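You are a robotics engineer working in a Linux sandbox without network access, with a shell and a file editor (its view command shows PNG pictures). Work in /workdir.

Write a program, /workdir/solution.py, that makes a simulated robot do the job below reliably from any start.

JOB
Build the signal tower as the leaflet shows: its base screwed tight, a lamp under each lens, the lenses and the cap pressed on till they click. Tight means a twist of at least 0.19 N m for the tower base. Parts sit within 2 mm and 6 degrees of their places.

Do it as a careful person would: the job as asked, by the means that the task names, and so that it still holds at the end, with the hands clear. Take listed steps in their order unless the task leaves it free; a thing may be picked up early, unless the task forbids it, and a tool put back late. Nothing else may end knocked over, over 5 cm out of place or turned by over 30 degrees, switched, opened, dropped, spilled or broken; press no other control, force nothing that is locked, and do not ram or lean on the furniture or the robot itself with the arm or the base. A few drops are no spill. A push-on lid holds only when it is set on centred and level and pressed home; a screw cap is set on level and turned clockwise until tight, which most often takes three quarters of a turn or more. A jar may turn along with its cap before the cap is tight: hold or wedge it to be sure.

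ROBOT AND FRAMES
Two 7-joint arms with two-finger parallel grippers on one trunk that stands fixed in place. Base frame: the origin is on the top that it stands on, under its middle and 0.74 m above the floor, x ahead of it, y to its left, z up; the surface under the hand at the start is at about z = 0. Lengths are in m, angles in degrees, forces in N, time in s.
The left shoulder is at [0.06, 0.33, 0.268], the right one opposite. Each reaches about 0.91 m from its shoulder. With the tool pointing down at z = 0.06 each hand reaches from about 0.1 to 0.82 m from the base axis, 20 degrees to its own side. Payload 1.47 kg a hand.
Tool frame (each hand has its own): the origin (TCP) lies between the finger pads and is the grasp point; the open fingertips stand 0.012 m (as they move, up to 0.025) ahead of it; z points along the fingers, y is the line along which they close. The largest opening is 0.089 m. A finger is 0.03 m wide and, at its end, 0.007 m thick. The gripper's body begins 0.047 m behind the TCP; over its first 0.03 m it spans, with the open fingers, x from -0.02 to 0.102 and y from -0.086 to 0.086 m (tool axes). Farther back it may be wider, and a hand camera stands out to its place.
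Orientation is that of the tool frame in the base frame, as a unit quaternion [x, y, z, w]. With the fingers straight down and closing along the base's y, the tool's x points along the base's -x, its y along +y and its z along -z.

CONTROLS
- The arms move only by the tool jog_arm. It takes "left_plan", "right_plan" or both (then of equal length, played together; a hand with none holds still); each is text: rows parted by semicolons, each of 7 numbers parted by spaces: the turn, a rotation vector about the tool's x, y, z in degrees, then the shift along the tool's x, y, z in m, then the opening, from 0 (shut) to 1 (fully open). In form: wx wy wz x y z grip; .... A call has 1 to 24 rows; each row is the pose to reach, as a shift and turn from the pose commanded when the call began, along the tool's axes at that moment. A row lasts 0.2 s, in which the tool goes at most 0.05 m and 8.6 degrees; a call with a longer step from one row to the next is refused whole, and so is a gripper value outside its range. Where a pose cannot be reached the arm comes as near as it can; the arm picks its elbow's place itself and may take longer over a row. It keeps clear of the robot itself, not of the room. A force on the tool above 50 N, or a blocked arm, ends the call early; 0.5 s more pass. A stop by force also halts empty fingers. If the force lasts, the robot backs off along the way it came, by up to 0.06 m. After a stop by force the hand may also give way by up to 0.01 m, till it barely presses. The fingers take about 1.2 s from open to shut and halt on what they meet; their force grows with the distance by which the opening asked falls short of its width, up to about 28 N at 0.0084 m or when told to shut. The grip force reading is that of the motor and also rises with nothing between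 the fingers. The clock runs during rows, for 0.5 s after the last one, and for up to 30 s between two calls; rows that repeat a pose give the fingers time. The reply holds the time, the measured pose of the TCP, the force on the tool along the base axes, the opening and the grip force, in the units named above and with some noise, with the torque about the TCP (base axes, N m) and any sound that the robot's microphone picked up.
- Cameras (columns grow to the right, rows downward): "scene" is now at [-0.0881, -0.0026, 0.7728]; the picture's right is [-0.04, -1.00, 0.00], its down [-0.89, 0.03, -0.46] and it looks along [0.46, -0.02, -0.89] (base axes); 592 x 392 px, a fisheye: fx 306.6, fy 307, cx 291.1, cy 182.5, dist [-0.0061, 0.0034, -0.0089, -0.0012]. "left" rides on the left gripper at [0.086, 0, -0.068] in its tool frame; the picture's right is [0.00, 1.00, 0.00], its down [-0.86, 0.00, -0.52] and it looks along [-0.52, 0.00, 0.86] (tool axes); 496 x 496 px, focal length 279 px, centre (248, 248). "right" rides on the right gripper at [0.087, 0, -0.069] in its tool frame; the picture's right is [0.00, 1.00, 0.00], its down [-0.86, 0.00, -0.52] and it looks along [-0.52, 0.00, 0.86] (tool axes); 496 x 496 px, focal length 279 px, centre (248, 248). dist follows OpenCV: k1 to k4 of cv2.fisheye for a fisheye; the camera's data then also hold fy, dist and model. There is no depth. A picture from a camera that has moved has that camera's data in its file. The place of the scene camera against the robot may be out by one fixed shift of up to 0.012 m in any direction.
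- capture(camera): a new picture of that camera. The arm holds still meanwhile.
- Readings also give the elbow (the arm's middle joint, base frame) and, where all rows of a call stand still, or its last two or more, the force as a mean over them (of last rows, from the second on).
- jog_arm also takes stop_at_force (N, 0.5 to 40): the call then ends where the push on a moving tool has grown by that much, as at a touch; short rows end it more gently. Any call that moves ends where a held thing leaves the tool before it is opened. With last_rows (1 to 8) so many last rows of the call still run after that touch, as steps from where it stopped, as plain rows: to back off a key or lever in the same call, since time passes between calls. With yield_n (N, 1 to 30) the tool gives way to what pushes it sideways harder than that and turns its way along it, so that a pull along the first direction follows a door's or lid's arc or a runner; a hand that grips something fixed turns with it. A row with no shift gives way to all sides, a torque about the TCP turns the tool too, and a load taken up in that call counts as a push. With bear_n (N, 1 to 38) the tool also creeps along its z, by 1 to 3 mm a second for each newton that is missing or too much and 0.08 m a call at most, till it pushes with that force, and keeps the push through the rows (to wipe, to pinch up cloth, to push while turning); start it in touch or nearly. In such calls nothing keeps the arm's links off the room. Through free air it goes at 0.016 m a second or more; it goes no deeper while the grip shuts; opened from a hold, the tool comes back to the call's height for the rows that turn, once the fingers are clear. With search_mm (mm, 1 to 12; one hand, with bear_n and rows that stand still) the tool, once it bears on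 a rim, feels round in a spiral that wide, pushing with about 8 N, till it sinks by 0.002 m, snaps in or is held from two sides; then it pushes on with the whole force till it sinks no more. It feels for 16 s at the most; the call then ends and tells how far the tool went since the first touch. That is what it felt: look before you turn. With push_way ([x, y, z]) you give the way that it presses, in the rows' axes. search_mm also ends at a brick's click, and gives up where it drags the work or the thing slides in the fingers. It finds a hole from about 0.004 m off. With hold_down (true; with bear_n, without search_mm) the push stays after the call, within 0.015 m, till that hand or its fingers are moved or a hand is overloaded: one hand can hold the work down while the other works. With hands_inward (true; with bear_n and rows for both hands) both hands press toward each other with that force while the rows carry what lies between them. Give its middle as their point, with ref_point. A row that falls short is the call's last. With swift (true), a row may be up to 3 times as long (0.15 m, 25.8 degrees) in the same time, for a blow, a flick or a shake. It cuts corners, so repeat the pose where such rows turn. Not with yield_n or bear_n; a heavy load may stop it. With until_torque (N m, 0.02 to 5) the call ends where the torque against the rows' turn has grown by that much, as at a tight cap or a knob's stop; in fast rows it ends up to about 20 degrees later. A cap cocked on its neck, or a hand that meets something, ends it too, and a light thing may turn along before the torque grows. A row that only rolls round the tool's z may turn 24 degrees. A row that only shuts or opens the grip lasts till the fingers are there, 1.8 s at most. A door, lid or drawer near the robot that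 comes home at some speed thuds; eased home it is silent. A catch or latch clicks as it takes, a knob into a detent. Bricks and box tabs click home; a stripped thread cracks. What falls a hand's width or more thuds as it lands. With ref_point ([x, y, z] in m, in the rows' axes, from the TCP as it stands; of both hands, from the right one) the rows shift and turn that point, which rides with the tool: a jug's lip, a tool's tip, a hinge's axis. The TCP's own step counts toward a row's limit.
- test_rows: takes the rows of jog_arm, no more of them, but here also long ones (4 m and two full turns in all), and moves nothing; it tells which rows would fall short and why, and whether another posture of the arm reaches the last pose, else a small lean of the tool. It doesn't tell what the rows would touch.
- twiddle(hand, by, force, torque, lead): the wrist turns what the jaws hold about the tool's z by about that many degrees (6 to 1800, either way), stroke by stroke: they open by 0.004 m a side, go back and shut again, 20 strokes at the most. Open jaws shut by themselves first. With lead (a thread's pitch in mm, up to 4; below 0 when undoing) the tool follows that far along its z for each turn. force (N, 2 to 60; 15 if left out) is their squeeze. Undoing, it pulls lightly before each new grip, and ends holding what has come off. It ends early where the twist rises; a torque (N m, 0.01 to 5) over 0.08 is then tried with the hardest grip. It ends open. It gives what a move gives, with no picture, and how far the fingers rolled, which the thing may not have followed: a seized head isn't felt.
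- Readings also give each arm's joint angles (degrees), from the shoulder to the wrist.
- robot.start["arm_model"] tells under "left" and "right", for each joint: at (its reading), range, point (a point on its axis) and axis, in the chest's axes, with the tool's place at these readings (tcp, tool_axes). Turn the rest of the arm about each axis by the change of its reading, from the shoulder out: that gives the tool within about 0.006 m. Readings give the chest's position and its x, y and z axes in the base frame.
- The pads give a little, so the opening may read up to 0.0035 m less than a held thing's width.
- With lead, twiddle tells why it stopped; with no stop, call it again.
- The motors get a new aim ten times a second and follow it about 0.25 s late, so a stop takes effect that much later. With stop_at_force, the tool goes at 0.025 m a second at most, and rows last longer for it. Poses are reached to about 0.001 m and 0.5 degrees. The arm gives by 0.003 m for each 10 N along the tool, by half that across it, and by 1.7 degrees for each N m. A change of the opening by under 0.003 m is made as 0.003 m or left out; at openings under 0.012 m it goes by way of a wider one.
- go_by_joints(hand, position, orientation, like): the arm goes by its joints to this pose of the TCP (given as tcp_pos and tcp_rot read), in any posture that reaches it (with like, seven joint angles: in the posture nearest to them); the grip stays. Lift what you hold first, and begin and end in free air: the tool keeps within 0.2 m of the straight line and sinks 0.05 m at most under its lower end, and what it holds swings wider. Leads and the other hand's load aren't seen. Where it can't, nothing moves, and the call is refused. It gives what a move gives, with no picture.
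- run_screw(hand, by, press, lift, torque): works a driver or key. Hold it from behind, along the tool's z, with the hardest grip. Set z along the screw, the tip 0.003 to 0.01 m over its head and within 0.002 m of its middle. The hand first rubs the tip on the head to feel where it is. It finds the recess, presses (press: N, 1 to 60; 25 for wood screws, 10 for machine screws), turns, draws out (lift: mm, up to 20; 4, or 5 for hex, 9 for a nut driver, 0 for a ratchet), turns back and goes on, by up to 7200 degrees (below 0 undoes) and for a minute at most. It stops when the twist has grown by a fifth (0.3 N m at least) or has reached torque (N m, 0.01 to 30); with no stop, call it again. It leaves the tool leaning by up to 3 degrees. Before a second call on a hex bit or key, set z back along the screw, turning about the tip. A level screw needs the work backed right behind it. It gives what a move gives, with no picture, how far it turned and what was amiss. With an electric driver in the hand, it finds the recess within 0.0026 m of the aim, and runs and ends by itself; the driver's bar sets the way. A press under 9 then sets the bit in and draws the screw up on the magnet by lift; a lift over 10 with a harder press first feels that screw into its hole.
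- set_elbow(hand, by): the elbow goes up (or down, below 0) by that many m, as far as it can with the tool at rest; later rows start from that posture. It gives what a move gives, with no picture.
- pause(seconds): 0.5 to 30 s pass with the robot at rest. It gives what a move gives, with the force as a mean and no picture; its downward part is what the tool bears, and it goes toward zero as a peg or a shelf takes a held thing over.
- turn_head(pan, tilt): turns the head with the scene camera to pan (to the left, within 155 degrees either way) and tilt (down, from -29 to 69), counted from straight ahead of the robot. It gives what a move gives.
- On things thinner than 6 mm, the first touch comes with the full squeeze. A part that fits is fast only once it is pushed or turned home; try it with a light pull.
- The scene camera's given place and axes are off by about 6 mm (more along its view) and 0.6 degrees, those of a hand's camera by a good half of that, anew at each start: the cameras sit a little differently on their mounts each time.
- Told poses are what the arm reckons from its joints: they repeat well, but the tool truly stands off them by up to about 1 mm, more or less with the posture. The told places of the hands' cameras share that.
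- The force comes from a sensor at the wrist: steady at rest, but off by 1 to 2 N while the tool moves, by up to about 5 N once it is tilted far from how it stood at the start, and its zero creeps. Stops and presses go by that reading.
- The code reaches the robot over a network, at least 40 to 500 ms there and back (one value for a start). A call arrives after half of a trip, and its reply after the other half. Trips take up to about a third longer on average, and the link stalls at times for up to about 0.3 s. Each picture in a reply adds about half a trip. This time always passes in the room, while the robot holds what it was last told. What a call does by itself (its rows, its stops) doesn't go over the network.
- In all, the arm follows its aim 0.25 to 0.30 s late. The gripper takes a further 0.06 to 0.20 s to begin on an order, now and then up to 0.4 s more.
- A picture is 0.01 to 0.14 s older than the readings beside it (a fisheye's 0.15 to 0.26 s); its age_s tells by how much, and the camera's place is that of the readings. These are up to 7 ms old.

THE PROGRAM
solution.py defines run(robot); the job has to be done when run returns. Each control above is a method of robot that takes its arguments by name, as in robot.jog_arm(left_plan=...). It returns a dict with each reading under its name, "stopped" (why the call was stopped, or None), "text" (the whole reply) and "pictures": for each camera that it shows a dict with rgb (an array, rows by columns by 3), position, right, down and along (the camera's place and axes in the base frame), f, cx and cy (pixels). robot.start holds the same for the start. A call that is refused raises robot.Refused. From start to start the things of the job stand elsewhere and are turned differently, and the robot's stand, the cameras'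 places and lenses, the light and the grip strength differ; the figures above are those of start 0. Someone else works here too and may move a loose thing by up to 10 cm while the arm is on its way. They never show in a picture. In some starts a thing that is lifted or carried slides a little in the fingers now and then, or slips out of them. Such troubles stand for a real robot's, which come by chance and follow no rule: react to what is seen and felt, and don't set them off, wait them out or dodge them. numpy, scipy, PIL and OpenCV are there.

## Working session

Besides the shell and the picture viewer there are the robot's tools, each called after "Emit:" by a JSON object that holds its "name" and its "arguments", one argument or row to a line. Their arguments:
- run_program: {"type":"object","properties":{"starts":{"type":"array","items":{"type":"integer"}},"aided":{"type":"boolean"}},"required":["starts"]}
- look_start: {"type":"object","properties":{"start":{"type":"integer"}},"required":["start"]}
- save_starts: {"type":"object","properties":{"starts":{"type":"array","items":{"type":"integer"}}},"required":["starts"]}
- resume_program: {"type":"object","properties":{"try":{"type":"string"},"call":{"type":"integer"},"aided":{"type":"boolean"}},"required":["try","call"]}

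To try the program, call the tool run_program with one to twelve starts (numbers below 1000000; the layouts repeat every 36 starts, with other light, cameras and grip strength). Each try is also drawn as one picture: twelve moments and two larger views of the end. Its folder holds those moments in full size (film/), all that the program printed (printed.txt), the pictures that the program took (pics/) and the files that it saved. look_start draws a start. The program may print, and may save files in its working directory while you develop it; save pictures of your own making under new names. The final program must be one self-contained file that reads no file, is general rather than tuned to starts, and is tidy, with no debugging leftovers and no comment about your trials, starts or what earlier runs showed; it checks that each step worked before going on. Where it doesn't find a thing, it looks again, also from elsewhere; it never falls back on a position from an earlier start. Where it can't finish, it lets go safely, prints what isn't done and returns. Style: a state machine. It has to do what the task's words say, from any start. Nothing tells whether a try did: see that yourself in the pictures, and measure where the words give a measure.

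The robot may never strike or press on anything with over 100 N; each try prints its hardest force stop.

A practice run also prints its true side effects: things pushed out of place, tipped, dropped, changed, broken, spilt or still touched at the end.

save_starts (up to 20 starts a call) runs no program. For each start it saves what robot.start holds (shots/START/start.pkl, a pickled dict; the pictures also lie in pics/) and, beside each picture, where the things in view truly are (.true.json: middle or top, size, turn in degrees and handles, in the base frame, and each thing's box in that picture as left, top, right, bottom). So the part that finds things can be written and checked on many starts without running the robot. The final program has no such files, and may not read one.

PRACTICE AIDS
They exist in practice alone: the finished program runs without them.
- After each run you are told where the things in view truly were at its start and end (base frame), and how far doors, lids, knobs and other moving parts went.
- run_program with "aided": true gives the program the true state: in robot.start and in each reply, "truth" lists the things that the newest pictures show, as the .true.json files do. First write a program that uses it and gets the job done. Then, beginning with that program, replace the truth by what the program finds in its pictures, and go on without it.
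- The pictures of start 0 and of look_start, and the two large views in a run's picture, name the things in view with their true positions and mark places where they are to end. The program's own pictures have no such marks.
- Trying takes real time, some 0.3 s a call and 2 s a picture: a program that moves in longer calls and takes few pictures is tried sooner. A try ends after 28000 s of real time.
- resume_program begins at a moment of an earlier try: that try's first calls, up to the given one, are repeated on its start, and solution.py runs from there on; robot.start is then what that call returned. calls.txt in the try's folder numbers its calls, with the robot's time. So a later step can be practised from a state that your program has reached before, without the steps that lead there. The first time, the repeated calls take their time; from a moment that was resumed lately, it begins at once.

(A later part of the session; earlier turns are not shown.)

```bash
cd /workdir && wc -l src/*.py && cat src/job.py
```

```text
   67 src/dev.py
  517 src/job.py
  242 src/motion.py
  169 src/room.py
  642 src/vision.py
 1637 total


# ---------------------------------------------------------------------------- the job

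SURVEY_PLACES = ((0.26, 0.38), (0.42, 0.34), (0.42, 0.13), (0.25, 0.12))
SEARCH_PLACES = SURVEY_PLACES + ((0.34, 0.0), (0.14, 0.15), (0.36, 0.52), (0.54, 0.44), (0.18, 0.54),
                                 (0.02, 0.16), (0.0, 0.52))
SIGHT_DISTANCES = (0.13, 0.16, 0.20, 0.25, 0.30)
FINGER_ROOM = 0.016
TIGHT_TORQUE, SEAT_FORCE, CLICK_FORCES = 0.30, 8.0, (22.0, 28.0, 34.0)
ATTEMPTS_A_PART = 20


class GivingUp(Exception):
    """A part has been tried often enough."""


class State(Enum):
    PREPARE = auto()
    SURVEY = auto()
    CALIBRATE = auto()
    CHOOSE = auto()
    SEARCH = auto()
    APPROACH = auto()
    GRIP = auto()
    TURN_OVER = auto()
    PUT_DOWN = auto()
    CARRY = auto()
    SEAT = auto()
    SCREW = auto()
    PRESS = auto()
    INSPECT = auto()
    RECOVER = auto()
    FINISH = auto()
    END = auto()


def sighting(pose, target, distance):
    """The pose, shifted so that its camera sees the target from this far, along the fingers."""
    return pose.with_point([0.086 - 0.09 * distance, 0, distance - 0.068], target)


def grasp_pose(part, turn, lean, ground):
    """Where the tool stands to take the part."""
    pose = Pose(part.top, turn, lean)
    reach = tip_reach(2 * part.shape.radius)
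    depth = part.shape.grip_depth if not part.lying else part.shape.radius + 0.007
    pose = pose.with_point([0, 0, reach - 0.008], part.top - (depth - 0.008) * UP)
    lowest = pose.to_base([[x, 0, reach] for x in (-0.015, 0.015)])[:, 2].min()
    return pose.shifted(max(ground + 0.002 - lowest, 0) * UP)


def places_round(likely):
    """Where to look for a thing: where it is likely to be, then ever farther from there."""
    places = [np.array([x, y * sign, 0]) for x, y in SEARCH_PLACES for sign in (1, -1)]
    return [likely * [1, 1, 0]] + sorted(places, key=lambda place: apart(place, likely))


class Guess:
    """Where round its measured place a hole may lie, given the spots that were tried in vain."""

    def __init__(self, play):
        span = np.arange(-0.005, 0.0051, 0.0002)
        self.offsets = np.dstack(np.meshgrid(span, span, [0.0]))
        self.play = play
        distance = np.linalg.norm(self.offsets, axis=2)
        self.odds = np.exp(-0.5 * (distance / 0.0008) ** 2) + 0.03 * np.exp(-0.5 * (distance / 0.002) ** 2)

    def best(self):
        odds = ndimage.gaussian_filter(self.odds, 0.5 * self.play / 0.0002, mode="constant")
        return self.offsets[np.unravel_index(odds.argmax(), odds.shape)]

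    def rule_out(self, offset):
        distance = np.linalg.norm(self.offsets[..., :2] - offset[:2], axis=2)
        self.odds *= 1 - 0.97 * np.exp(-(distance / self.play) ** 6)


class Job:
    """The state machine; each state is a method that returns the next state."""

    def __init__(self, robot):
        readings = dict(robot.start)
        self.hands = [Hand(side, robot, readings) for side in ("left", "right")]
        self.hand = self.hands[0]
        self.room = Room()
        self.ready = False          # whether the table is surveyed and the cameras are calibrated
        self.part = None            # the part in work
        self.grasp = None           # the pose in which it is taken
        self.rest = None            # the pose in which it sits on the tower
        self.fastened = False
        self.attempts = 0
        self.search_places = []
        self.trouble = None
        self.doubts = []

    def run(self):
        state = State.PREPARE
        while state is not State.END:
            try:
                state = self.step(state)
            except Trouble as trouble:
                self.trouble = str(trouble)
                state = State.END if state is State.FINISH else State.RECOVER
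            except GivingUp:
                state = State.FINISH
        left = LEAFLET[len(self.room.tower):]
        print(f"Not done: {', '.join(left)} ({self.trouble})." if left else "The tower is built.", *self.doubts)

    def step(self, state):
        return getattr(self, state.name.lower())()

    # ------------------------------------------------------------------------ helpers

    @property
    def wanted(self):
        return LEAFLET[len(self.room.tower)]

    def count_attempt(self):
        self.attempts += 1
        if self.attempts > ATTEMPTS_A_PART:
            raise GivingUp

    def travel(self, goal):
        self.hand.travel(goal, Clearance(self.room.heights()))

    def use(self, hand):
        """Takes this hand for the next moves, with the other one out of the way."""
        if hand is not self.hand:
            self.travel(self.hand.parking)
            self.hand = hand

    def hand_on_side(self, point):
        return self.hands[0 if point[1] > 0 else 1]

    def best_pose(self, poses, points, clearance):
        return min(poses, key=lambda pose: self.hand.strain(pose) + clearance.cost(pose.to_base(points)))

    def overlook(self, target):
        """A view of the table round the target from high up."""
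        poses = [Pose(target, turn, -8).with_point([0.01, 0, 0.31], target) for turn in range(-180, 180, 15)]
        self.travel(self.best_pose(poses, self.hand.points(), Clearance(self.room.heights())))
        return self.hand.look()

    def find_foot(self, likely):
        for place in places_round(likely):
            self.use(self.hand if abs(place[1]) < 0.2 else self.hand_on_side(place))
            view = self.overlook(place)
            self.room.note(view)
            if find_foot(view):
                return
        raise Trouble("the foot wasn't found")

    def plan_grasp(self, part):
        """The hand, the grasp and the viewpoint before it that keep clearest of things and limits."""
        width = 2 * part.shape.radius
        points = hand_points(width, width + FINGER_ROOM)
        around, everything = Clearance(self.room.heights(without=part)), Clearance(self.room.heights())
        ground = self.room.ground(part.centre)
        if part.upright:
            options = [(turn, lean, 0.4 * lean) for turn in range(-180, 180, 10) for lean in (0, 10, 18, 25)]
        elif part.lying:
            along = azimuth(part.axis)
            options = [(along, 30, 0), (along + 180, 0, 60), (along, 0, 60)]
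        else:
            options = [(turn, 30, 0) for turn in range(-180, 180, 10)]
        plans = []
        for hand in self.hands:
            crossing = np.clip(-60 * hand.sign * part.centre[1], 0, None) + (hand is not self.hand)
            for turn, lean, extra in options:
                grasp = grasp_pose(part, turn, lean, ground)
                cost = crossing + extra + hand.strain(grasp) + around.cost(grasp.to_base(points))
                for distance in SIGHT_DISTANCES:
                    sight = sighting(grasp if part.upright else replace(grasp, lean=0), part.top, distance)
                    plans.append((cost + 25 * distance + 0.7 * hand.strain(sight)
                                  + everything.cost(sight.to_base(points)), hand, grasp, sight))
        return min(plans, key=lambda plan: plan[0])[1:]

    def let_go(self):
        """Opens the fingers and lifts them off the part."""
        hand, load = self.hand, self.hand.load
        hand.set_opening(2 * load.shape.radius + FINGER_ROOM)
        hand.load = None
        lowest = hand.pose.to_base(hand.points())[:, 2].min()
        hand.rise(hand.pose.carries(load).top[2] + 0.012 - lowest)

    def over_tower(self, top, gap):
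        """An upright pose with the fingertips at this height on the tower's axis."""
        point = self.room.foot.centre + (top + tip_reach(gap)) * UP
        turn = self.hand.pose.turn
        poses = [Pose(point, turn + change) for change in range(-180, 180, 15)]
        clearance, points = Clearance(self.room.heights(tower=False)), hand_points(gap)
        return min(poses, key=lambda pose: self.hand.strain(pose) + clearance.cost(pose.to_base(points))
                   + abs(pose.turn - turn) / 15)

    # ------------------------------------------------------------------------ states

    def prepare(self):
        for hand in sorted(self.hands, key=lambda hand: -abs(hand.pose.point[1])):
            hand.reset_posture()
        return State.SURVEY

    def survey(self):
        views = []
        for hand in self.hands:
            self.use(hand)
            views += [self.overlook(np.array([x, y * hand.sign, 0])) for x, y in SURVEY_PLACES]
        self.room.chart(views)
        for view in views:
            self.room.note(view)
        if not self.room.foot:
            self.find_foot(np.mean([view.origin for view in views], axis=0))
        return State.CALIBRATE

    def calibrate(self):
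        for hand in self.hands[::-1]:
            self.use(hand)
            for _ in range(3):
                views = []
                for change, distance, ahead in ((0, 0.24, 0.02), (-75, 0.18, 0.04), (0, 0.17, 0.05), (75, 0.20, 0.02)):
                    target = self.room.foot.centre + BOLT_TOP * UP
                    turn = hand.outward(Pose(target, 0)) + change
                    pose = Pose(target, turn).with_point([ahead, 0, distance - 0.068], target)
                    self.travel(pose)
                    views.append(hand.look())
                    self.room.foot = find_foot(views[-1]) or self.room.foot
                result = calibrate(views)
                if result:
                    break
            else:
                raise Trouble("the views of the foot don't agree")
            hand.mount, self.room.foot = result
        self.ready = True
        return State.CHOOSE

    def choose(self):
        if len(self.room.tower) == len(LEAFLET):
            return State.FINISH
        socket = self.wanted not in ("lamp", "cap")
        parts = [part for part in self.room.parts if part.kind == self.wanted or (socket and part.kind == "lens")]
        if not parts:
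            return State.SEARCH
        self.count_attempt()
        self.part = min(parts, key=lambda part: (part.kind != self.wanted, not part.upright,
                                                 apart(part.centre, self.room.foot.centre)))
        return State.APPROACH

    def search(self):
        if not self.search_places:
            self.trouble = f"no {self.wanted} was found"
            return State.FINISH
        target = self.search_places.pop(0)
        self.use(self.hand_on_side(target))
        self.room.note(self.overlook(target))
        return State.CHOOSE

    def approach(self):
        """Looks at the part from above and again from just over it, with the fingers ready."""
        self.search_places = places_round(self.part.centre)
        hand, grasp, sight = self.plan_grasp(self.part)
        self.use(hand)
        hand.opening = 2 * self.part.shape.radius + FINGER_ROOM
        self.travel(sight)
        above = hand.look()
        self.room.forget(self.part)
        seen = [part for part in self.room.note(above) if part.family == self.part.family
                and apart(part.centre, self.part.centre) < 0.02]
        if not seen or seen[0].upright != self.part.upright or seen[0].axis @ self.part.axis < 0.85:
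            return State.CHOOSE
        part = seen[0]
        ground = self.room.ground(part.centre)
        if part.lying:
            grasp = replace(grasp, turn=grasp.turn + wrap(azimuth(part.axis) - azimuth(self.part.axis)))
        grasp = grasp_pose(part, grasp.turn, grasp.lean, ground)
        lowest = grasp.to_base(hand.points())[:, 2].min()
        over = grasp.shifted((part.top[2] + 0.012 - lowest) * UP)
        hand.travel(over, Clearance(self.room.heights(without=part)))
        if part.upright:
            close = hand.look()
            found = triangulate([above, close], part, 0.012)
            if not found or abs(found.top[2] - part.top[2]) > 0.012:
                return State.CHOOSE
            part.centre = found.centre
            if part.family == "socket":
                part.identify(see_wall(close, part, []))
            if part.kind != self.wanted:
                return State.CHOOSE
            grasp = grasp_pose(part, grasp.turn, grasp.lean, part.at(0)[2])
        self.part, self.grasp = part, grasp
        return State.GRIP

    def grip(self):
        hand, part, grasp = self.hand, self.part, self.grasp
        hand.opening = 2 * part.shape.radius + FINGER_ROOM
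        hand.move(grasp.at_height(hand.aim.point[2]))
        if hand.feel(grasp.point[2], 5, 0.003) and hand.pose.point[2] > grasp.point[2] + 0.004:
            raise Trouble(f"the fingers met something over the {part.kind}")
        hand.set_opening(0.0)
        hand.load = hand.pose.holds(part)
        hand.load.centre[1] = 0
        self.room.forget(part)
        if not hand.has_load():
            raise Trouble(f"the fingers missed the {part.kind}")
        hand.rise(0.02)
        self.fastened, hand.heard = False, ""
        return State.CARRY if part.upright else State.TURN_OVER

    def turn_over(self):
        """Sets a fallen part down a quarter turn nearer to upright, or lying so that it can be."""
        self.set_down(self.grasp.lean - 90 if self.grasp.lean else 0)
        return State.CHOOSE

    def put_down(self):
        self.set_down(self.grasp.lean)
        return State.INSPECT

    def set_down(self, lean):
        hand, load = self.hand, self.hand.load
        heights = self.room.heights()
        clearance = Clearance(heights)
        taken = (heights > 0) | ~np.isin(self.room.sorts, (WOOD,))
        space = cv2.distanceTransform(np.uint8(~taken), cv2.DIST_L2, 3) * CELL
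        points = np.vstack([hand_points(hand.gap, hand.gap + FINGER_ROOM), load.outline()])
        here = hand.pose.point
        plans = []
        for place in self.room.places[::10, ::10].reshape(-1, 3):
            room = lookup(space, place) - load.shape.radius
            if room < 0.015 or not 0.24 < apart(place, hand.shoulder) < 0.55 or place[0] < 0.12:
                continue
            for turn in range(-180, 180, 20):
                pose = Pose(place, turn, lean)
                part = pose.carries(load)
                pose = pose.with_point(load.centre, place + (part.half_height + 0.001) * UP)
                facing = abs(wrap(azimuth(part.axis) - hand.outward(pose))) / 15 if part.lying and not lean else 0
                plans.append((hand.strain(pose) + 20 * apart(place, here) + 200 * max(0.05 - room, 0)
                              + facing, pose))
        plans = sorted(plans, key=lambda plan: plan[0])[:600]
        pose = min(plans, key=lambda plan: plan[0] + clearance.cost(plan[1].to_base(points)))[1]
        hand.travel(pose.shifted(0.018 * UP), clearance)
        hand.feel(pose.point[2] - 0.012, pace=0.0015)
        part = hand.pose.carries(load)
        self.let_go()
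        self.room.parts.append(part.moved(part.centre, part.axis * [1, 1, 0] if part.lying else part.axis.round()))

    def carry(self):
        """Brings the part beside the tower's top and finds where it has to go."""
        hand, room = self.hand, self.room
        for _ in range(3):
            goal = room.on_tower(room.tower + [self.wanted])
            target = room.foot.centre + room.tower_top() * UP
            around, everything = Clearance(room.heights(tower=False)), Clearance(room.heights())
            points = hand_points(hand.gap, hand.gap + FINGER_ROOM)
            plans = []
            for turn in range(-180, 180, 10):
                seat = Pose(target, turn, self.grasp.lean).with_point(hand.load.centre, goal.centre)
                cost = hand.strain(seat) + around.cost(seat.to_base(points)) + abs(wrap(turn - hand.pose.turn)) / 60
                for distance in SIGHT_DISTANCES[:3]:
                    sight = (sighting(seat, target, distance) if room.tower
                             else seat.with_point([0.06, 0, distance - 0.01], target))
                    plans.append((cost + 25 * distance + 0.7 * hand.strain(sight)
                                  + everything.cost(sight.to_base(hand.points())), seat, sight))
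            _, seat, sight = min(plans, key=lambda plan: plan[0])
            hand.travel(sight, everything)
            view = hand.look()
            foot = find_foot(view)
            if room.tower:
                top = spot(view, room.on_tower(room.tower), 0.02)
                axis = top and top.centre * [1, 1, 0]
            else:
                axis = foot and foot.centre
            if axis is not None and apart(axis, target) < 0.02:
                room.foot = Foot(axis, (foot or room.foot).turn)
                self.rest = seat.shifted(axis - target * [1, 1, 0])
                return State.SEAT
            room.foot = foot or find_foot(self.overlook(room.foot.centre)) or room.foot
        raise Trouble("the tower's top doesn't look as it should")

    def seat(self):
        """Lowers the part on to its place, and tries round about where it meets a rim."""
        hand, kind = self.hand, self.wanted
        rest = self.rest.shifted((BASE_LOOSE - BASE_SEAT if kind == "base" else 0) * UP)
        rim = SOCKET_DEPTH if kind == "lamp" else SPIGOT
        bottom = rest.carries(hand.load).at(0)[2]
        hand.move(rest.shifted(max(self.room.tower_top() + 0.012 - bottom, hand.aim.point[2] - rest.point[2]) * UP))
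        guess = Guess(0.0015)
        for _ in range(10):
            hand.move(rest.shifted(guess.best() + (rim + 0.005) * UP))
            hand.push(rest.point[2] - 0.006, SEAT_FORCE)
            if not hand.has_load():
                raise Trouble(f"the {kind} slipped out")
            offset = hand.pose.point - rest.point
            if offset[2] < 0.55 * rim:
                self.let_go()
                self.fastened = kind == "lamp"
                return {"base": State.SCREW, "lamp": State.INSPECT}.get(kind, State.PRESS)
            guess.rule_out(offset)
            hand.rise(rim + 0.005 - offset[2])
        raise Trouble(f"the {kind} doesn't go on")

    def screw(self):
        """Runs the base down its thread, then tightens it while bearing down on the foot."""
        hand, shape = self.hand, SHAPES["base"]
        width = 2 * shape.radius
        pose = self.over_tower(BASE_LOOSE + shape.height - 0.031, width)
        hand.opening = width + FINGER_ROOM
        hand.move(pose.at_height(max(hand.aim.point[2], pose.point[2] + 0.045)))
        if hand.feel(pose.point[2], 5, 0.003):
            raise Trouble("the fingers met something over the base")
        for _ in range(3):
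            if hand.drive("twiddle", by=1320, force=25, torque=0.15, lead=1000 * THREAD_PITCH):
                break
            hand.move(pose.at_height(hand.pose.point[2]))
        pose = hand.unwound(pose.shifted((BASE_SEAT - BASE_LOOSE) * UP))
        for _ in range(6):
            hand.move(pose)
            hand.set_opening(0.0)
            slack = hand.reading("wrist_torque")[2]
            stopped = hand.jog(line(pose, replace(pose, turn=pose.turn - 59), turn=3),
                               bear_n=12, until_torque=TIGHT_TORQUE)
            hand.aim = hand.pose
            twist = hand.reading("wrist_torque")[2] - slack
            hand.set_opening(width + FINGER_ROOM)
            if stopped and abs(twist) > 0.22:
                self.fastened = True
                hand.reset_posture()
                return State.INSPECT
        raise Trouble("the base doesn't come tight")

    def press(self):
        """Presses on the part's top with the shut fingers till it clicks."""
        hand = self.hand
        pose = self.over_tower(self.room.on_tower(self.room.tower + [self.wanted]).top[2], 0.0)
        hand.move(pose.at_height(max(hand.aim.point[2], pose.point[2] + 0.022)))
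        hand.set_opening(0.0)
        for force in CLICK_FORCES:
            hand.move(pose.shifted(0.008 * UP))
            hand.push(pose.point[2] - 0.005, force)
            hand.rise(0.008)
            if "snap" in hand.heard:
                break
        else:
            self.doubts.append(f"No click was heard from the {self.wanted}.")
        self.fastened = True
        return State.INSPECT

    def inspect(self):
        """Looks at the tower's top from above and from aslant, and goes on from what stands there."""
        hand, room = self.hand, self.room
        stages = [LEAFLET[:count] for count in range(len(room.tower) + 1, 0, -1)]
        goal = room.on_tower(stages[0])
        pose = self.over_tower(goal.top[2] + 0.045, FULL_GAP)
        hand.opening = 0.075
        views = []
        for sight in (pose, sighting(pose, goal.top, 0.13)):
            self.travel(sight)
            views.append(hand.look())
        for stage in stages:
            goal = room.on_tower(stage)
            found = triangulate(views, goal, 0.015)
            if found:
                break
        else:
            was = room.foot.centre
            self.find_foot(was)
            if apart(was, room.foot.centre) > 0.005:
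                return State.INSPECT
            if room.tower:
                raise Trouble("the tower's top doesn't look as it should")
            return State.CHOOSE
        if len(stage) <= len(room.tower):
            room.tower = list(stage)
            return State.CHOOSE
        self.offset = found.centre - goal.centre
        centred, high = apart(found.centre, goal.centre) < 0.003, found.centre[2] - goal.centre[2]
        if centred and high < 0.003 and (self.fastened or goal.kind == "lamp"):
            room.tower.append(goal.kind)
            self.attempts, self.fastened = 0, False
            return State.CHOOSE
        self.count_attempt()
        if centred and goal.kind == "base" and high < BASE_LOOSE - BASE_SEAT + 0.003:
            return State.SCREW
        if centred and high < 0.003:
            return State.PRESS
        self.part, self.grasp = found, grasp_pose(found, pose.turn, 0, 0)
        self.travel(pose)
        return State.GRIP

    def recover(self):
        """Gets the hand free after a trouble."""
        hand = self.hand
        self.count_attempt()
        hand.ease()
        if hand.has_load():
            hand.rise(0.035)
            return State.PUT_DOWN
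        if hand.load is not None:
            self.search_places = places_round(hand.pose.point)
            hand.load = None
            hand.set_opening(hand.gap + FINGER_ROOM)
        hand.reset_posture()
        return State.INSPECT if self.ready else State.PREPARE

    def finish(self):
        """Sets down what is still held and takes the hand away."""
        hand = self.hand
        if hand.has_load():
            hand.ease()
            hand.rise(0.035)
            self.set_down(self.grasp.lean)
        hand.load = None
        self.travel(hand.parking)
        if any("pop" in hand.heard for hand in self.hands):
            self.doubts.append("A lens was heard to come loose.")
        return State.END


def run(robot):
    Job(robot).run()
```

```bash
cd /workdir && cat src/motion.py && cat src/dev.py && cat tmp/ev.sh tmp/lg.sh && ls runs | tail
```

```text
# ---------------------------------------------------------------------------- the hands

FULL_GAP, SHOULDER_HEIGHT, WRIST_LENGTH = 0.0888, 0.268, 0.247
NEAREST_WRIST, FARTHEST_WRIST, WIDEST_TURN = 0.212, 0.60, 130
ROW_SHIFT, ROW_TURN, ROWS_A_CALL = 0.03, 8.0, 24
SIDE_GIVE, PUSH_STEP = 0.00035, 0.0012       # m for each N from the side; m down
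PARK_POSTURE = [35, -40, -20, 135, -12, 80, 20]


class Trouble(Exception):
    """A move or a check went wrong; the message says what."""


@dataclass(frozen=True, eq=False)
class Pose:
    """A pose of the tool: its camera lies toward the azimuth turn, and it leans to that side."""
    point: np.ndarray
    turn: float
    lean: float = 0.0
    roll: float = 0.0

    @property
    def axes(self):
        return Rotation.from_euler("ZYX", [self.turn, self.lean, self.roll + 180], degrees=True).as_matrix()

    @property
    def wrist(self):
        return self.to_base([0, 0, -WRIST_LENGTH])

    def to_base(self, local):
        return self.point + np.asarray(local) @ self.axes.T

    def shifted(self, shift):
        return replace(self, point=self.point + shift)

    def at_height(self, z):
        return replace(self, point=np.r_[self.point[:2], z])

    def toward(self, other, share):
        return Pose(*(a + share * (b - a) for a, b in zip(astuple(self), astuple(other))))

    def wound_like(self, turn):
        """The same pose, with its turn counted within half a turn of this one."""
        return replace(self, turn=turn + wrap(self.turn - turn))

    def with_point(self, local, point):
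        """This pose, shifted so that a point of the tool's frame comes to the given point."""
        return self.shifted(point - self.to_base(local))

    def holds(self, part):
        """The part in the tool's frame."""
        return part.moved((part.centre - self.point) @ self.axes, part.axis @ self.axes)

    def carries(self, load):
        """A part given in the tool's frame, in the base frame."""
        return load.moved(self.to_base(load.centre), self.axes @ load.axis)


def line(start, end, shift=ROW_SHIFT, turn=ROW_TURN):
    """Evenly spaced poses after start, up to end."""
    swing = np.linalg.norm(np.subtract(astuple(end)[1:], astuple(start)[1:]))
    count = int(max(np.linalg.norm(end.point - start.point) / shift, swing / turn)) + 1
    return [start.toward(end, share) for share in np.arange(1, count + 1) / count]


def tip_reach(gap):
    """How far the fingertips stand ahead of the TCP at this opening."""
    return float(np.interp(gap, [0, 0.018, 0.036, 0.05, 0.0707, 0.0888],
                           [0.0245, 0.0254, 0.0245, 0.0231, 0.0186, 0.012]))


def hand_points(*gaps):
    """Points on the hand's surface in the tool's frame, with the fingers at each of these openings."""
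    finger = ((0, 0), (0.007, 0), (0.010, 0.010), (0.013, 0.020), (0.018, 0.040), (0.030, 0.048), (0.045, 0.056))
    points = [(x, side * (gap / 2 + out), tip_reach(gap) - back) for gap in gaps for side in (1, -1)
              for x in np.linspace(-0.015, 0.015, 5) for out, back in finger]
    points += [(x, y, -0.047) for x in np.linspace(-0.02, 0.104, 7) for y in np.linspace(-0.045, 0.045, 5)]
    wrist = [circle(np.array([0, 0, z]), 0.05, count=12) for z in np.arange(-0.08, -0.31, -0.04)]
    return np.vstack([points] + wrist)


class Hand:
    """One arm with its gripper and camera."""

    def __init__(self, side, robot, readings):
        self.side, self.robot, self.readings = side, robot, readings
        self.shoulder = PEDESTALS[side] + SHOULDER_HEIGHT * UP
        self.sign = np.sign(self.shoulder[1])
        self.parking = Pose(np.array([0.30, 0.40 * self.sign, 0.34]), 0.0)
        self.mount = np.zeros(6)
        self.opening = FULL_GAP
        self.load = None            # the held part, in the tool's frame
        self.aim = self.pose        # the commanded pose, from which rows count
        self.heard = ""

    def reading(self, name):
        return np.array(self.readings[f"{self.side}_{name}"], float)

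    @property
    def gap(self):
        return float(self.reading("finger_gap"))

    @property
    def pose(self):
        turn, lean, roll = Rotation.from_quat(self.reading("tcp_rot")).as_euler("ZYX", degrees=True)
        return Pose(self.reading("tcp_pos"), turn, lean, wrap(roll - 180))

    def call(self, control, **arguments):
        try:
            reply = getattr(self.robot, control)(**arguments)
        except self.robot.Refused as refusal:
            raise Trouble(f"{control} was refused: {refusal}") from refusal
        self.readings.update(reply)
        self.heard += reply["text"].partition("heard:")[2].partition("\n")[0]
        return reply

    def look(self):
        picture = self.call("capture", camera=self.side)["pictures"][self.side]
        return View(picture, self.mount, self.gap, holding=self.load is not None)

    def drive(self, control, **arguments):
        """Runs a control that picks its own way."""
        stopped = self.call(control, hand=self.side, **arguments)["stopped"]
        self.aim = self.pose
        return stopped

    def jog(self, poses, **options):
        """Goes through these poses; returns why it was stopped, or None."""
        for first in range(0, len(poses), ROWS_A_CALL):
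            part, axes = poses[first:first + ROWS_A_CALL], self.aim.axes
            rows = [np.r_[Rotation.from_matrix(axes.T @ pose.axes).as_rotvec(degrees=True),
                          (pose.point - self.aim.point) @ axes, self.opening / FULL_GAP] for pose in part]
            plan = ";".join(" ".join(f"{value:.6f}" for value in row) for row in rows)
            stopped = self.call("jog_arm", **{f"{self.side}_plan": plan}, **options)["stopped"]
            self.aim = self.pose if stopped else part[-1]
            if stopped:
                return stopped
        return None

    def way_to(self, pose, shift=ROW_SHIFT):
        return line(self.unwound(self.aim), self.unwound(pose), shift)

    def follow(self, poses):
        """Goes through these poses in free air and checks that it has arrived."""
        goal = poses[-1]
        for _ in range(3):
            stopped = self.jog(poses + [goal] * 2)
            if stopped:
                raise Trouble(f"the {self.side} arm was stopped: {stopped}")
            here = self.pose.wound_like(goal.turn)
            if max(np.linalg.norm(here.point - goal.point), np.linalg.norm(here.wrist - goal.wrist) / 2) < 0.0018:
                self.aim = goal.toward(here, 0.25)
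                return
            self.aim = here
            poses = self.way_to(goal)
        raise Trouble(f"the {self.side} arm fell short")

    def move(self, pose):
        self.follow(self.way_to(pose))

    def rise(self, height):
        self.move(self.aim.shifted(height * UP))

    def feel(self, z, force=3.0, pace=0.0008):
        """Goes gently down to this height; tells whether it met something on the way."""
        goal = self.aim.at_height(z)
        if not self.jog(self.way_to(goal, pace), stop_at_force=force):
            return False
        self.aim = goal.at_height(self.pose.point[2])
        return True

    def push(self, z, force):
        """Pushes down with this force, to this height at most, and eases off again.

        It gives way to the side all along, so a chamfer can guide it and the tower isn't levered.
        """
        zero = self.reading("ft_force")
        self.feel(z)
        for _ in range(40):
            felt = self.reading("ft_force") - zero
            if felt[2] > force or self.pose.point[2] < z + 0.001:
                break
            if self.jog([self.aim.shifted(np.r_[SIDE_GIVE * felt[:2], -PUSH_STEP])] * 3):
                break
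        self.ease()

    def ease(self):
        """Takes the load off the arm by commanding the place where the tool really is."""
        goal = replace(self.aim, point=self.pose.point)
        self.jog(self.way_to(goal, 0.002) + [goal] * 2)

    def set_opening(self, opening):
        self.opening = opening
        self.jog([self.aim])

    def has_load(self):
        return self.load is not None and abs(self.gap - 2 * self.load.shape.radius) < 0.004

    def points(self):
        """Points on the hand and on what it holds, in the tool's frame."""
        points = hand_points(self.gap)
        return points if self.load is None else np.vstack([points, self.load.outline()])

    def outward(self, pose):
        """The turn at which the wrist's last joint is in the middle of its range."""
        return azimuth(pose.wrist - self.shoulder)

    def unwound(self, pose):
        return pose.wound_like(self.outward(pose))

    def strain(self, pose):
        """A cost that grows as the pose nears the limits of the arm."""
        reach = np.linalg.norm(pose.wrist - self.shoulder)
        turn = abs(wrap(pose.turn - self.outward(pose)))
        return ((turn / 70) ** 2 + 10 * max(turn - WIDEST_TURN, 0)
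                + 4000 * max(NEAREST_WRIST - reach, 0) + 4000 * max(reach - FARTHEST_WRIST, 0))

    def travel(self, goal, clearance):
        """Goes to the goal, up and over whatever stands in the way, no higher than needed."""
        start, goal = self.unwound(self.aim), self.unwound(goal)
        way = [start] + line(start, goal, ROW_SHIFT / 2, ROW_TURN / 2)
        points = self.points()
        needed = []
        for pose in way:
            clear = clearance.depth(pose.to_base(points), 0.016) + 0.015
            room = np.sqrt(max(NEAREST_WRIST ** 2 - apart(pose.wrist, self.shoulder) ** 2, 0))
            folded = room + SHOULDER_HEIGHT - pose.wrist[2] if room else 0
            needed.append(pose.point[2] + max(clear, folded, 0))
        needed = ndimage.maximum_filter1d(np.minimum(needed, 0.42), 3)
        heights = np.minimum(np.maximum.accumulate(needed), np.maximum.accumulate(needed[::-1])[::-1])
        corners = [pose.at_height(z) for pose, z in zip(way, heights)]
        corners = [start] + corners[:-1:2] + [corners[-1], goal]
        self.follow([pose for a, b in zip(corners, corners[1:]) for pose in line(a, b, 1.5 * ROW_SHIFT, 8.4)])

    def reset_posture(self):
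        """Goes to the parking place by its joints, which also brings the elbow up and out."""
        x, y, _ = self.aim.point
        self.jog(self.way_to(replace(self.aim, point=np.array([min(x, 0.38), y, 0.36]))))
        self.drive("go_by_joints", position=self.parking.point.tolist(), like=PARK_POSTURE,
                   orientation=Rotation.from_matrix(self.parking.axes).as_quat().tolist())


# ======================================================================= development harness
import pickle, time, traceback
np.set_printoptions(suppress=True, precision=1, linewidth=220)
LOG = open("log.txt", "w", buffering=1)
def log(*a): print(*a, file=LOG)
_KN = {'plug-in lamp':'lamp','tower cap':'cap','tower base':'base','green lens':'green','blue lens':'blue','red lens':'red','orange lens':'orange','weighted tower foot':'foot'}
class Spy:
    def __init__(s, robot):
        s.robot, s.n, s.job, s.Refused, s.start, s.state = robot, 0, None, robot.Refused, robot.start, ""
    def __getattr__(s, name):
        def call(**k):
            s.n += 1
            try: r = getattr(s.robot, name)(**k)
            except s.robot.Refused as e:
                log(f" #{s.n} {name} REFUSED {e}"); raise
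            h = s.job.hand; side = k.get("hand") or k.get("camera") or ("left" if "left_plan" in k else "right")
            if name == "capture":
                h = [x for x in s.job.hands if x.side == side][0]
                load = h.load and (h.load.kind, h.load.centre, h.load.axis)
                p = dict(r["pictures"][side]); ok, p["rgb"] = cv2.imencode(".png", p["rgb"])
                pickle.dump(dict(pic=p, truth=r.get("truth"), side=side, mount=h.mount, gap=h.gap, load=load, state=s.state, tower=list(s.job.room.tower),
                                 pos=h.reading("tcp_pos"), rot=h.reading("tcp_rot")), open(f"v{s.n:04d}.pkl", "wb"))
                extra = ""
                for t in r.get("truth") or []:
                    if t["name"] in _KN:
                        c = np.array(t["centre"])
                        if h.load is not None and _KN[t["name"]] == h.load.kind and np.linalg.norm(c - h.pose.to_base(h.load.centre)) < 0.02:
                            extra += f" HELD true-believed {((c - h.pose.point) @ h.pose.axes - h.load.centre) * 1000} tilt {t['tilt']}"
                        elif s.job.room.foot and apart(c, s.job.room.foot.centre) < 0.03 and s.state in ("INSPECT", "EXAMINE", "CARRY") and (c[2] > s.job.room.tower_top() - 0.03 or t['tilt'] or 'foot' in t['name']):
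                            extra += f" {_KN[t['name']]}{np.round(c * 1000).astype(int).tolist()}" + (f"T{t['tilt']}" if t['tilt'] else "") + (f"y{t['yaw']:.0f}" if 'foot' in t['name'] else "")
                log(f" #{s.n} look {side}{extra}")
            else:
                text = [x[:300] for x in r["text"].split("\n") if x.strip() and not x.startswith(("left_", "right_", "chest", "head", "time_s", "left joints", "right joints"))]
                opts = {a: b for a, b in k.items() if "plan" not in a and a not in ("hand", "like", "orientation", "position")}
                rows = k.get(side + "_plan", "").count(";") + 1
                if side + "_tcp_pos" in r:
                    ax = Rotation.from_quat(r[side + "_tcp_rot"]).as_matrix()
                    log(f" #{s.n} t{r['time_s']:.0f} {name[:3]} {side[0]} r{rows} {opts or ''} p{np.array(r[side + '_tcp_pos']) * 1000} y{wrap(azimuth(ax[:, 1]) + 90):.0f} l{-np.degrees(np.arcsin(ax[2, 0])):.0f} F{np.array(r[side + '_ft_force'])} Tz{r[side + '_wrist_torque'][2]:.2f} g{r[side + '_finger_gap'] * 1000:.1f}",
                        np.round(r[side + "_joint angles"]).astype(int).tolist() if rows > 6 or name != "jog_arm" else "", text or "")
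                else: log(f" #{s.n} {name}", {a: b for a, b in r.items()})
            return r
        return call
class DevJob(Job):
    def step(s, state):
        s.spy.state = state.name
        log(f"== {state.name} {s.wanted if len(s.room.tower) < 10 else ''} #{s.spy.n}")
        t = time.process_time()
        try: nxt = Job.step(s, state)
        except Trouble as e:
            log("!! TROUBLE", e); print(f"#{s.spy.n} {state.name} {len(s.room.tower)}: {str(e)[:150]}"); raise
        if state.name in ("SURVEY", "SEARCH") or (state.name == "APPROACH" and nxt.name != "GRIP"):
            log("   parts", [(p.kind, np.round(p.centre * 1000).astype(int).tolist(), "U" if p.upright else f"L{azimuth(p.axis):.0f}" if p.lying else "I", round(float(p.quality), 2)) for p in s.room.parts])
        if state.name == "SURVEY":
            cv2.imwrite("map.png", np.uint8(np.clip(np.sqrt(s.room.heights() / 0.2), 0, 1) * 255).T[::-1, ::-1]); cv2.imwrite("map_sorts.png", (s.room.sorts * 28).T[::-1, ::-1])
        if state.name == "CALIBRATE": log("   mounts", [np.r_[h.mount[:3] * 1000, np.degrees(h.mount[3:]) * 10] for h in s.hands])
        if state.name == "APPROACH": log("   part", s.part.kind, s.part.centre * 1000, s.part.axis, "->", nxt.name)
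        if state.name == "CARRY": log("   axis", s.room.foot.centre * 1000)
        if state.name == "INSPECT": log("   off", getattr(s, "offset", np.zeros(3)) * 1000, "->", nxt.name)
        if time.process_time() - t > 3: log("   cpu", round(time.process_time() - t, 1))
        return nxt
def run(robot):
    spy = Spy(robot); job = spy.job = DevJob(spy); job.spy = spy
    try: job.run()
    except Exception: traceback.print_exc(); log(traceback.format_exc())
    print("calls", spy.n, "time", job.hand.readings["time_s"])
#!/bin/bash
# ev.sh run : key events
for r in "$@"; do echo "=== $r"; grep -E "HELD|TROUBLE|heard|Traceback|Error|REFUSED|out of reach|== (RECOVER|SEARCH|EXAMINE|PUT_DOWN|TURN_OVER|FINISH)|slip|slid|left the" /workdir/runs/$r/log.txt | sed -E 's/ jog (.) r[0-9]+ .*(F\[[^]]*\]).*(heard[^]]*)\]/ \1 \2 \3/; s/look (left|right).*HELD true-believed ([^]]*\] tilt [0-9]+).*/\1 HELD \2/; s/  +/ /g' | cut -c1-${W:-140}; done
#!/bin/bash
# lg.sh run from to : compact log between calls
awk -v a=$2 -v b=$3 '{ if (match($0,/#[0-9]+/)) n=substr($0,RSTART+1,RLENGTH-1)+0; if (n>=a && n<=b) print }' /workdir/runs/$1/log.txt | sed -e "s/\[\"stopped in row \([0-9]*\) ([a-z]* hand): the force on the tool changed by as much as was asked[^\"]*\"/[stop\1/" -e "s/{'stop_at_force': /{/" -e 's/  */ /g' | cut -c1-${4:-200}
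018_start1
018_start3
019_start0
020_start0
021_start0
022_start0
023_start0
024_start1
024_start3
024_start5
```

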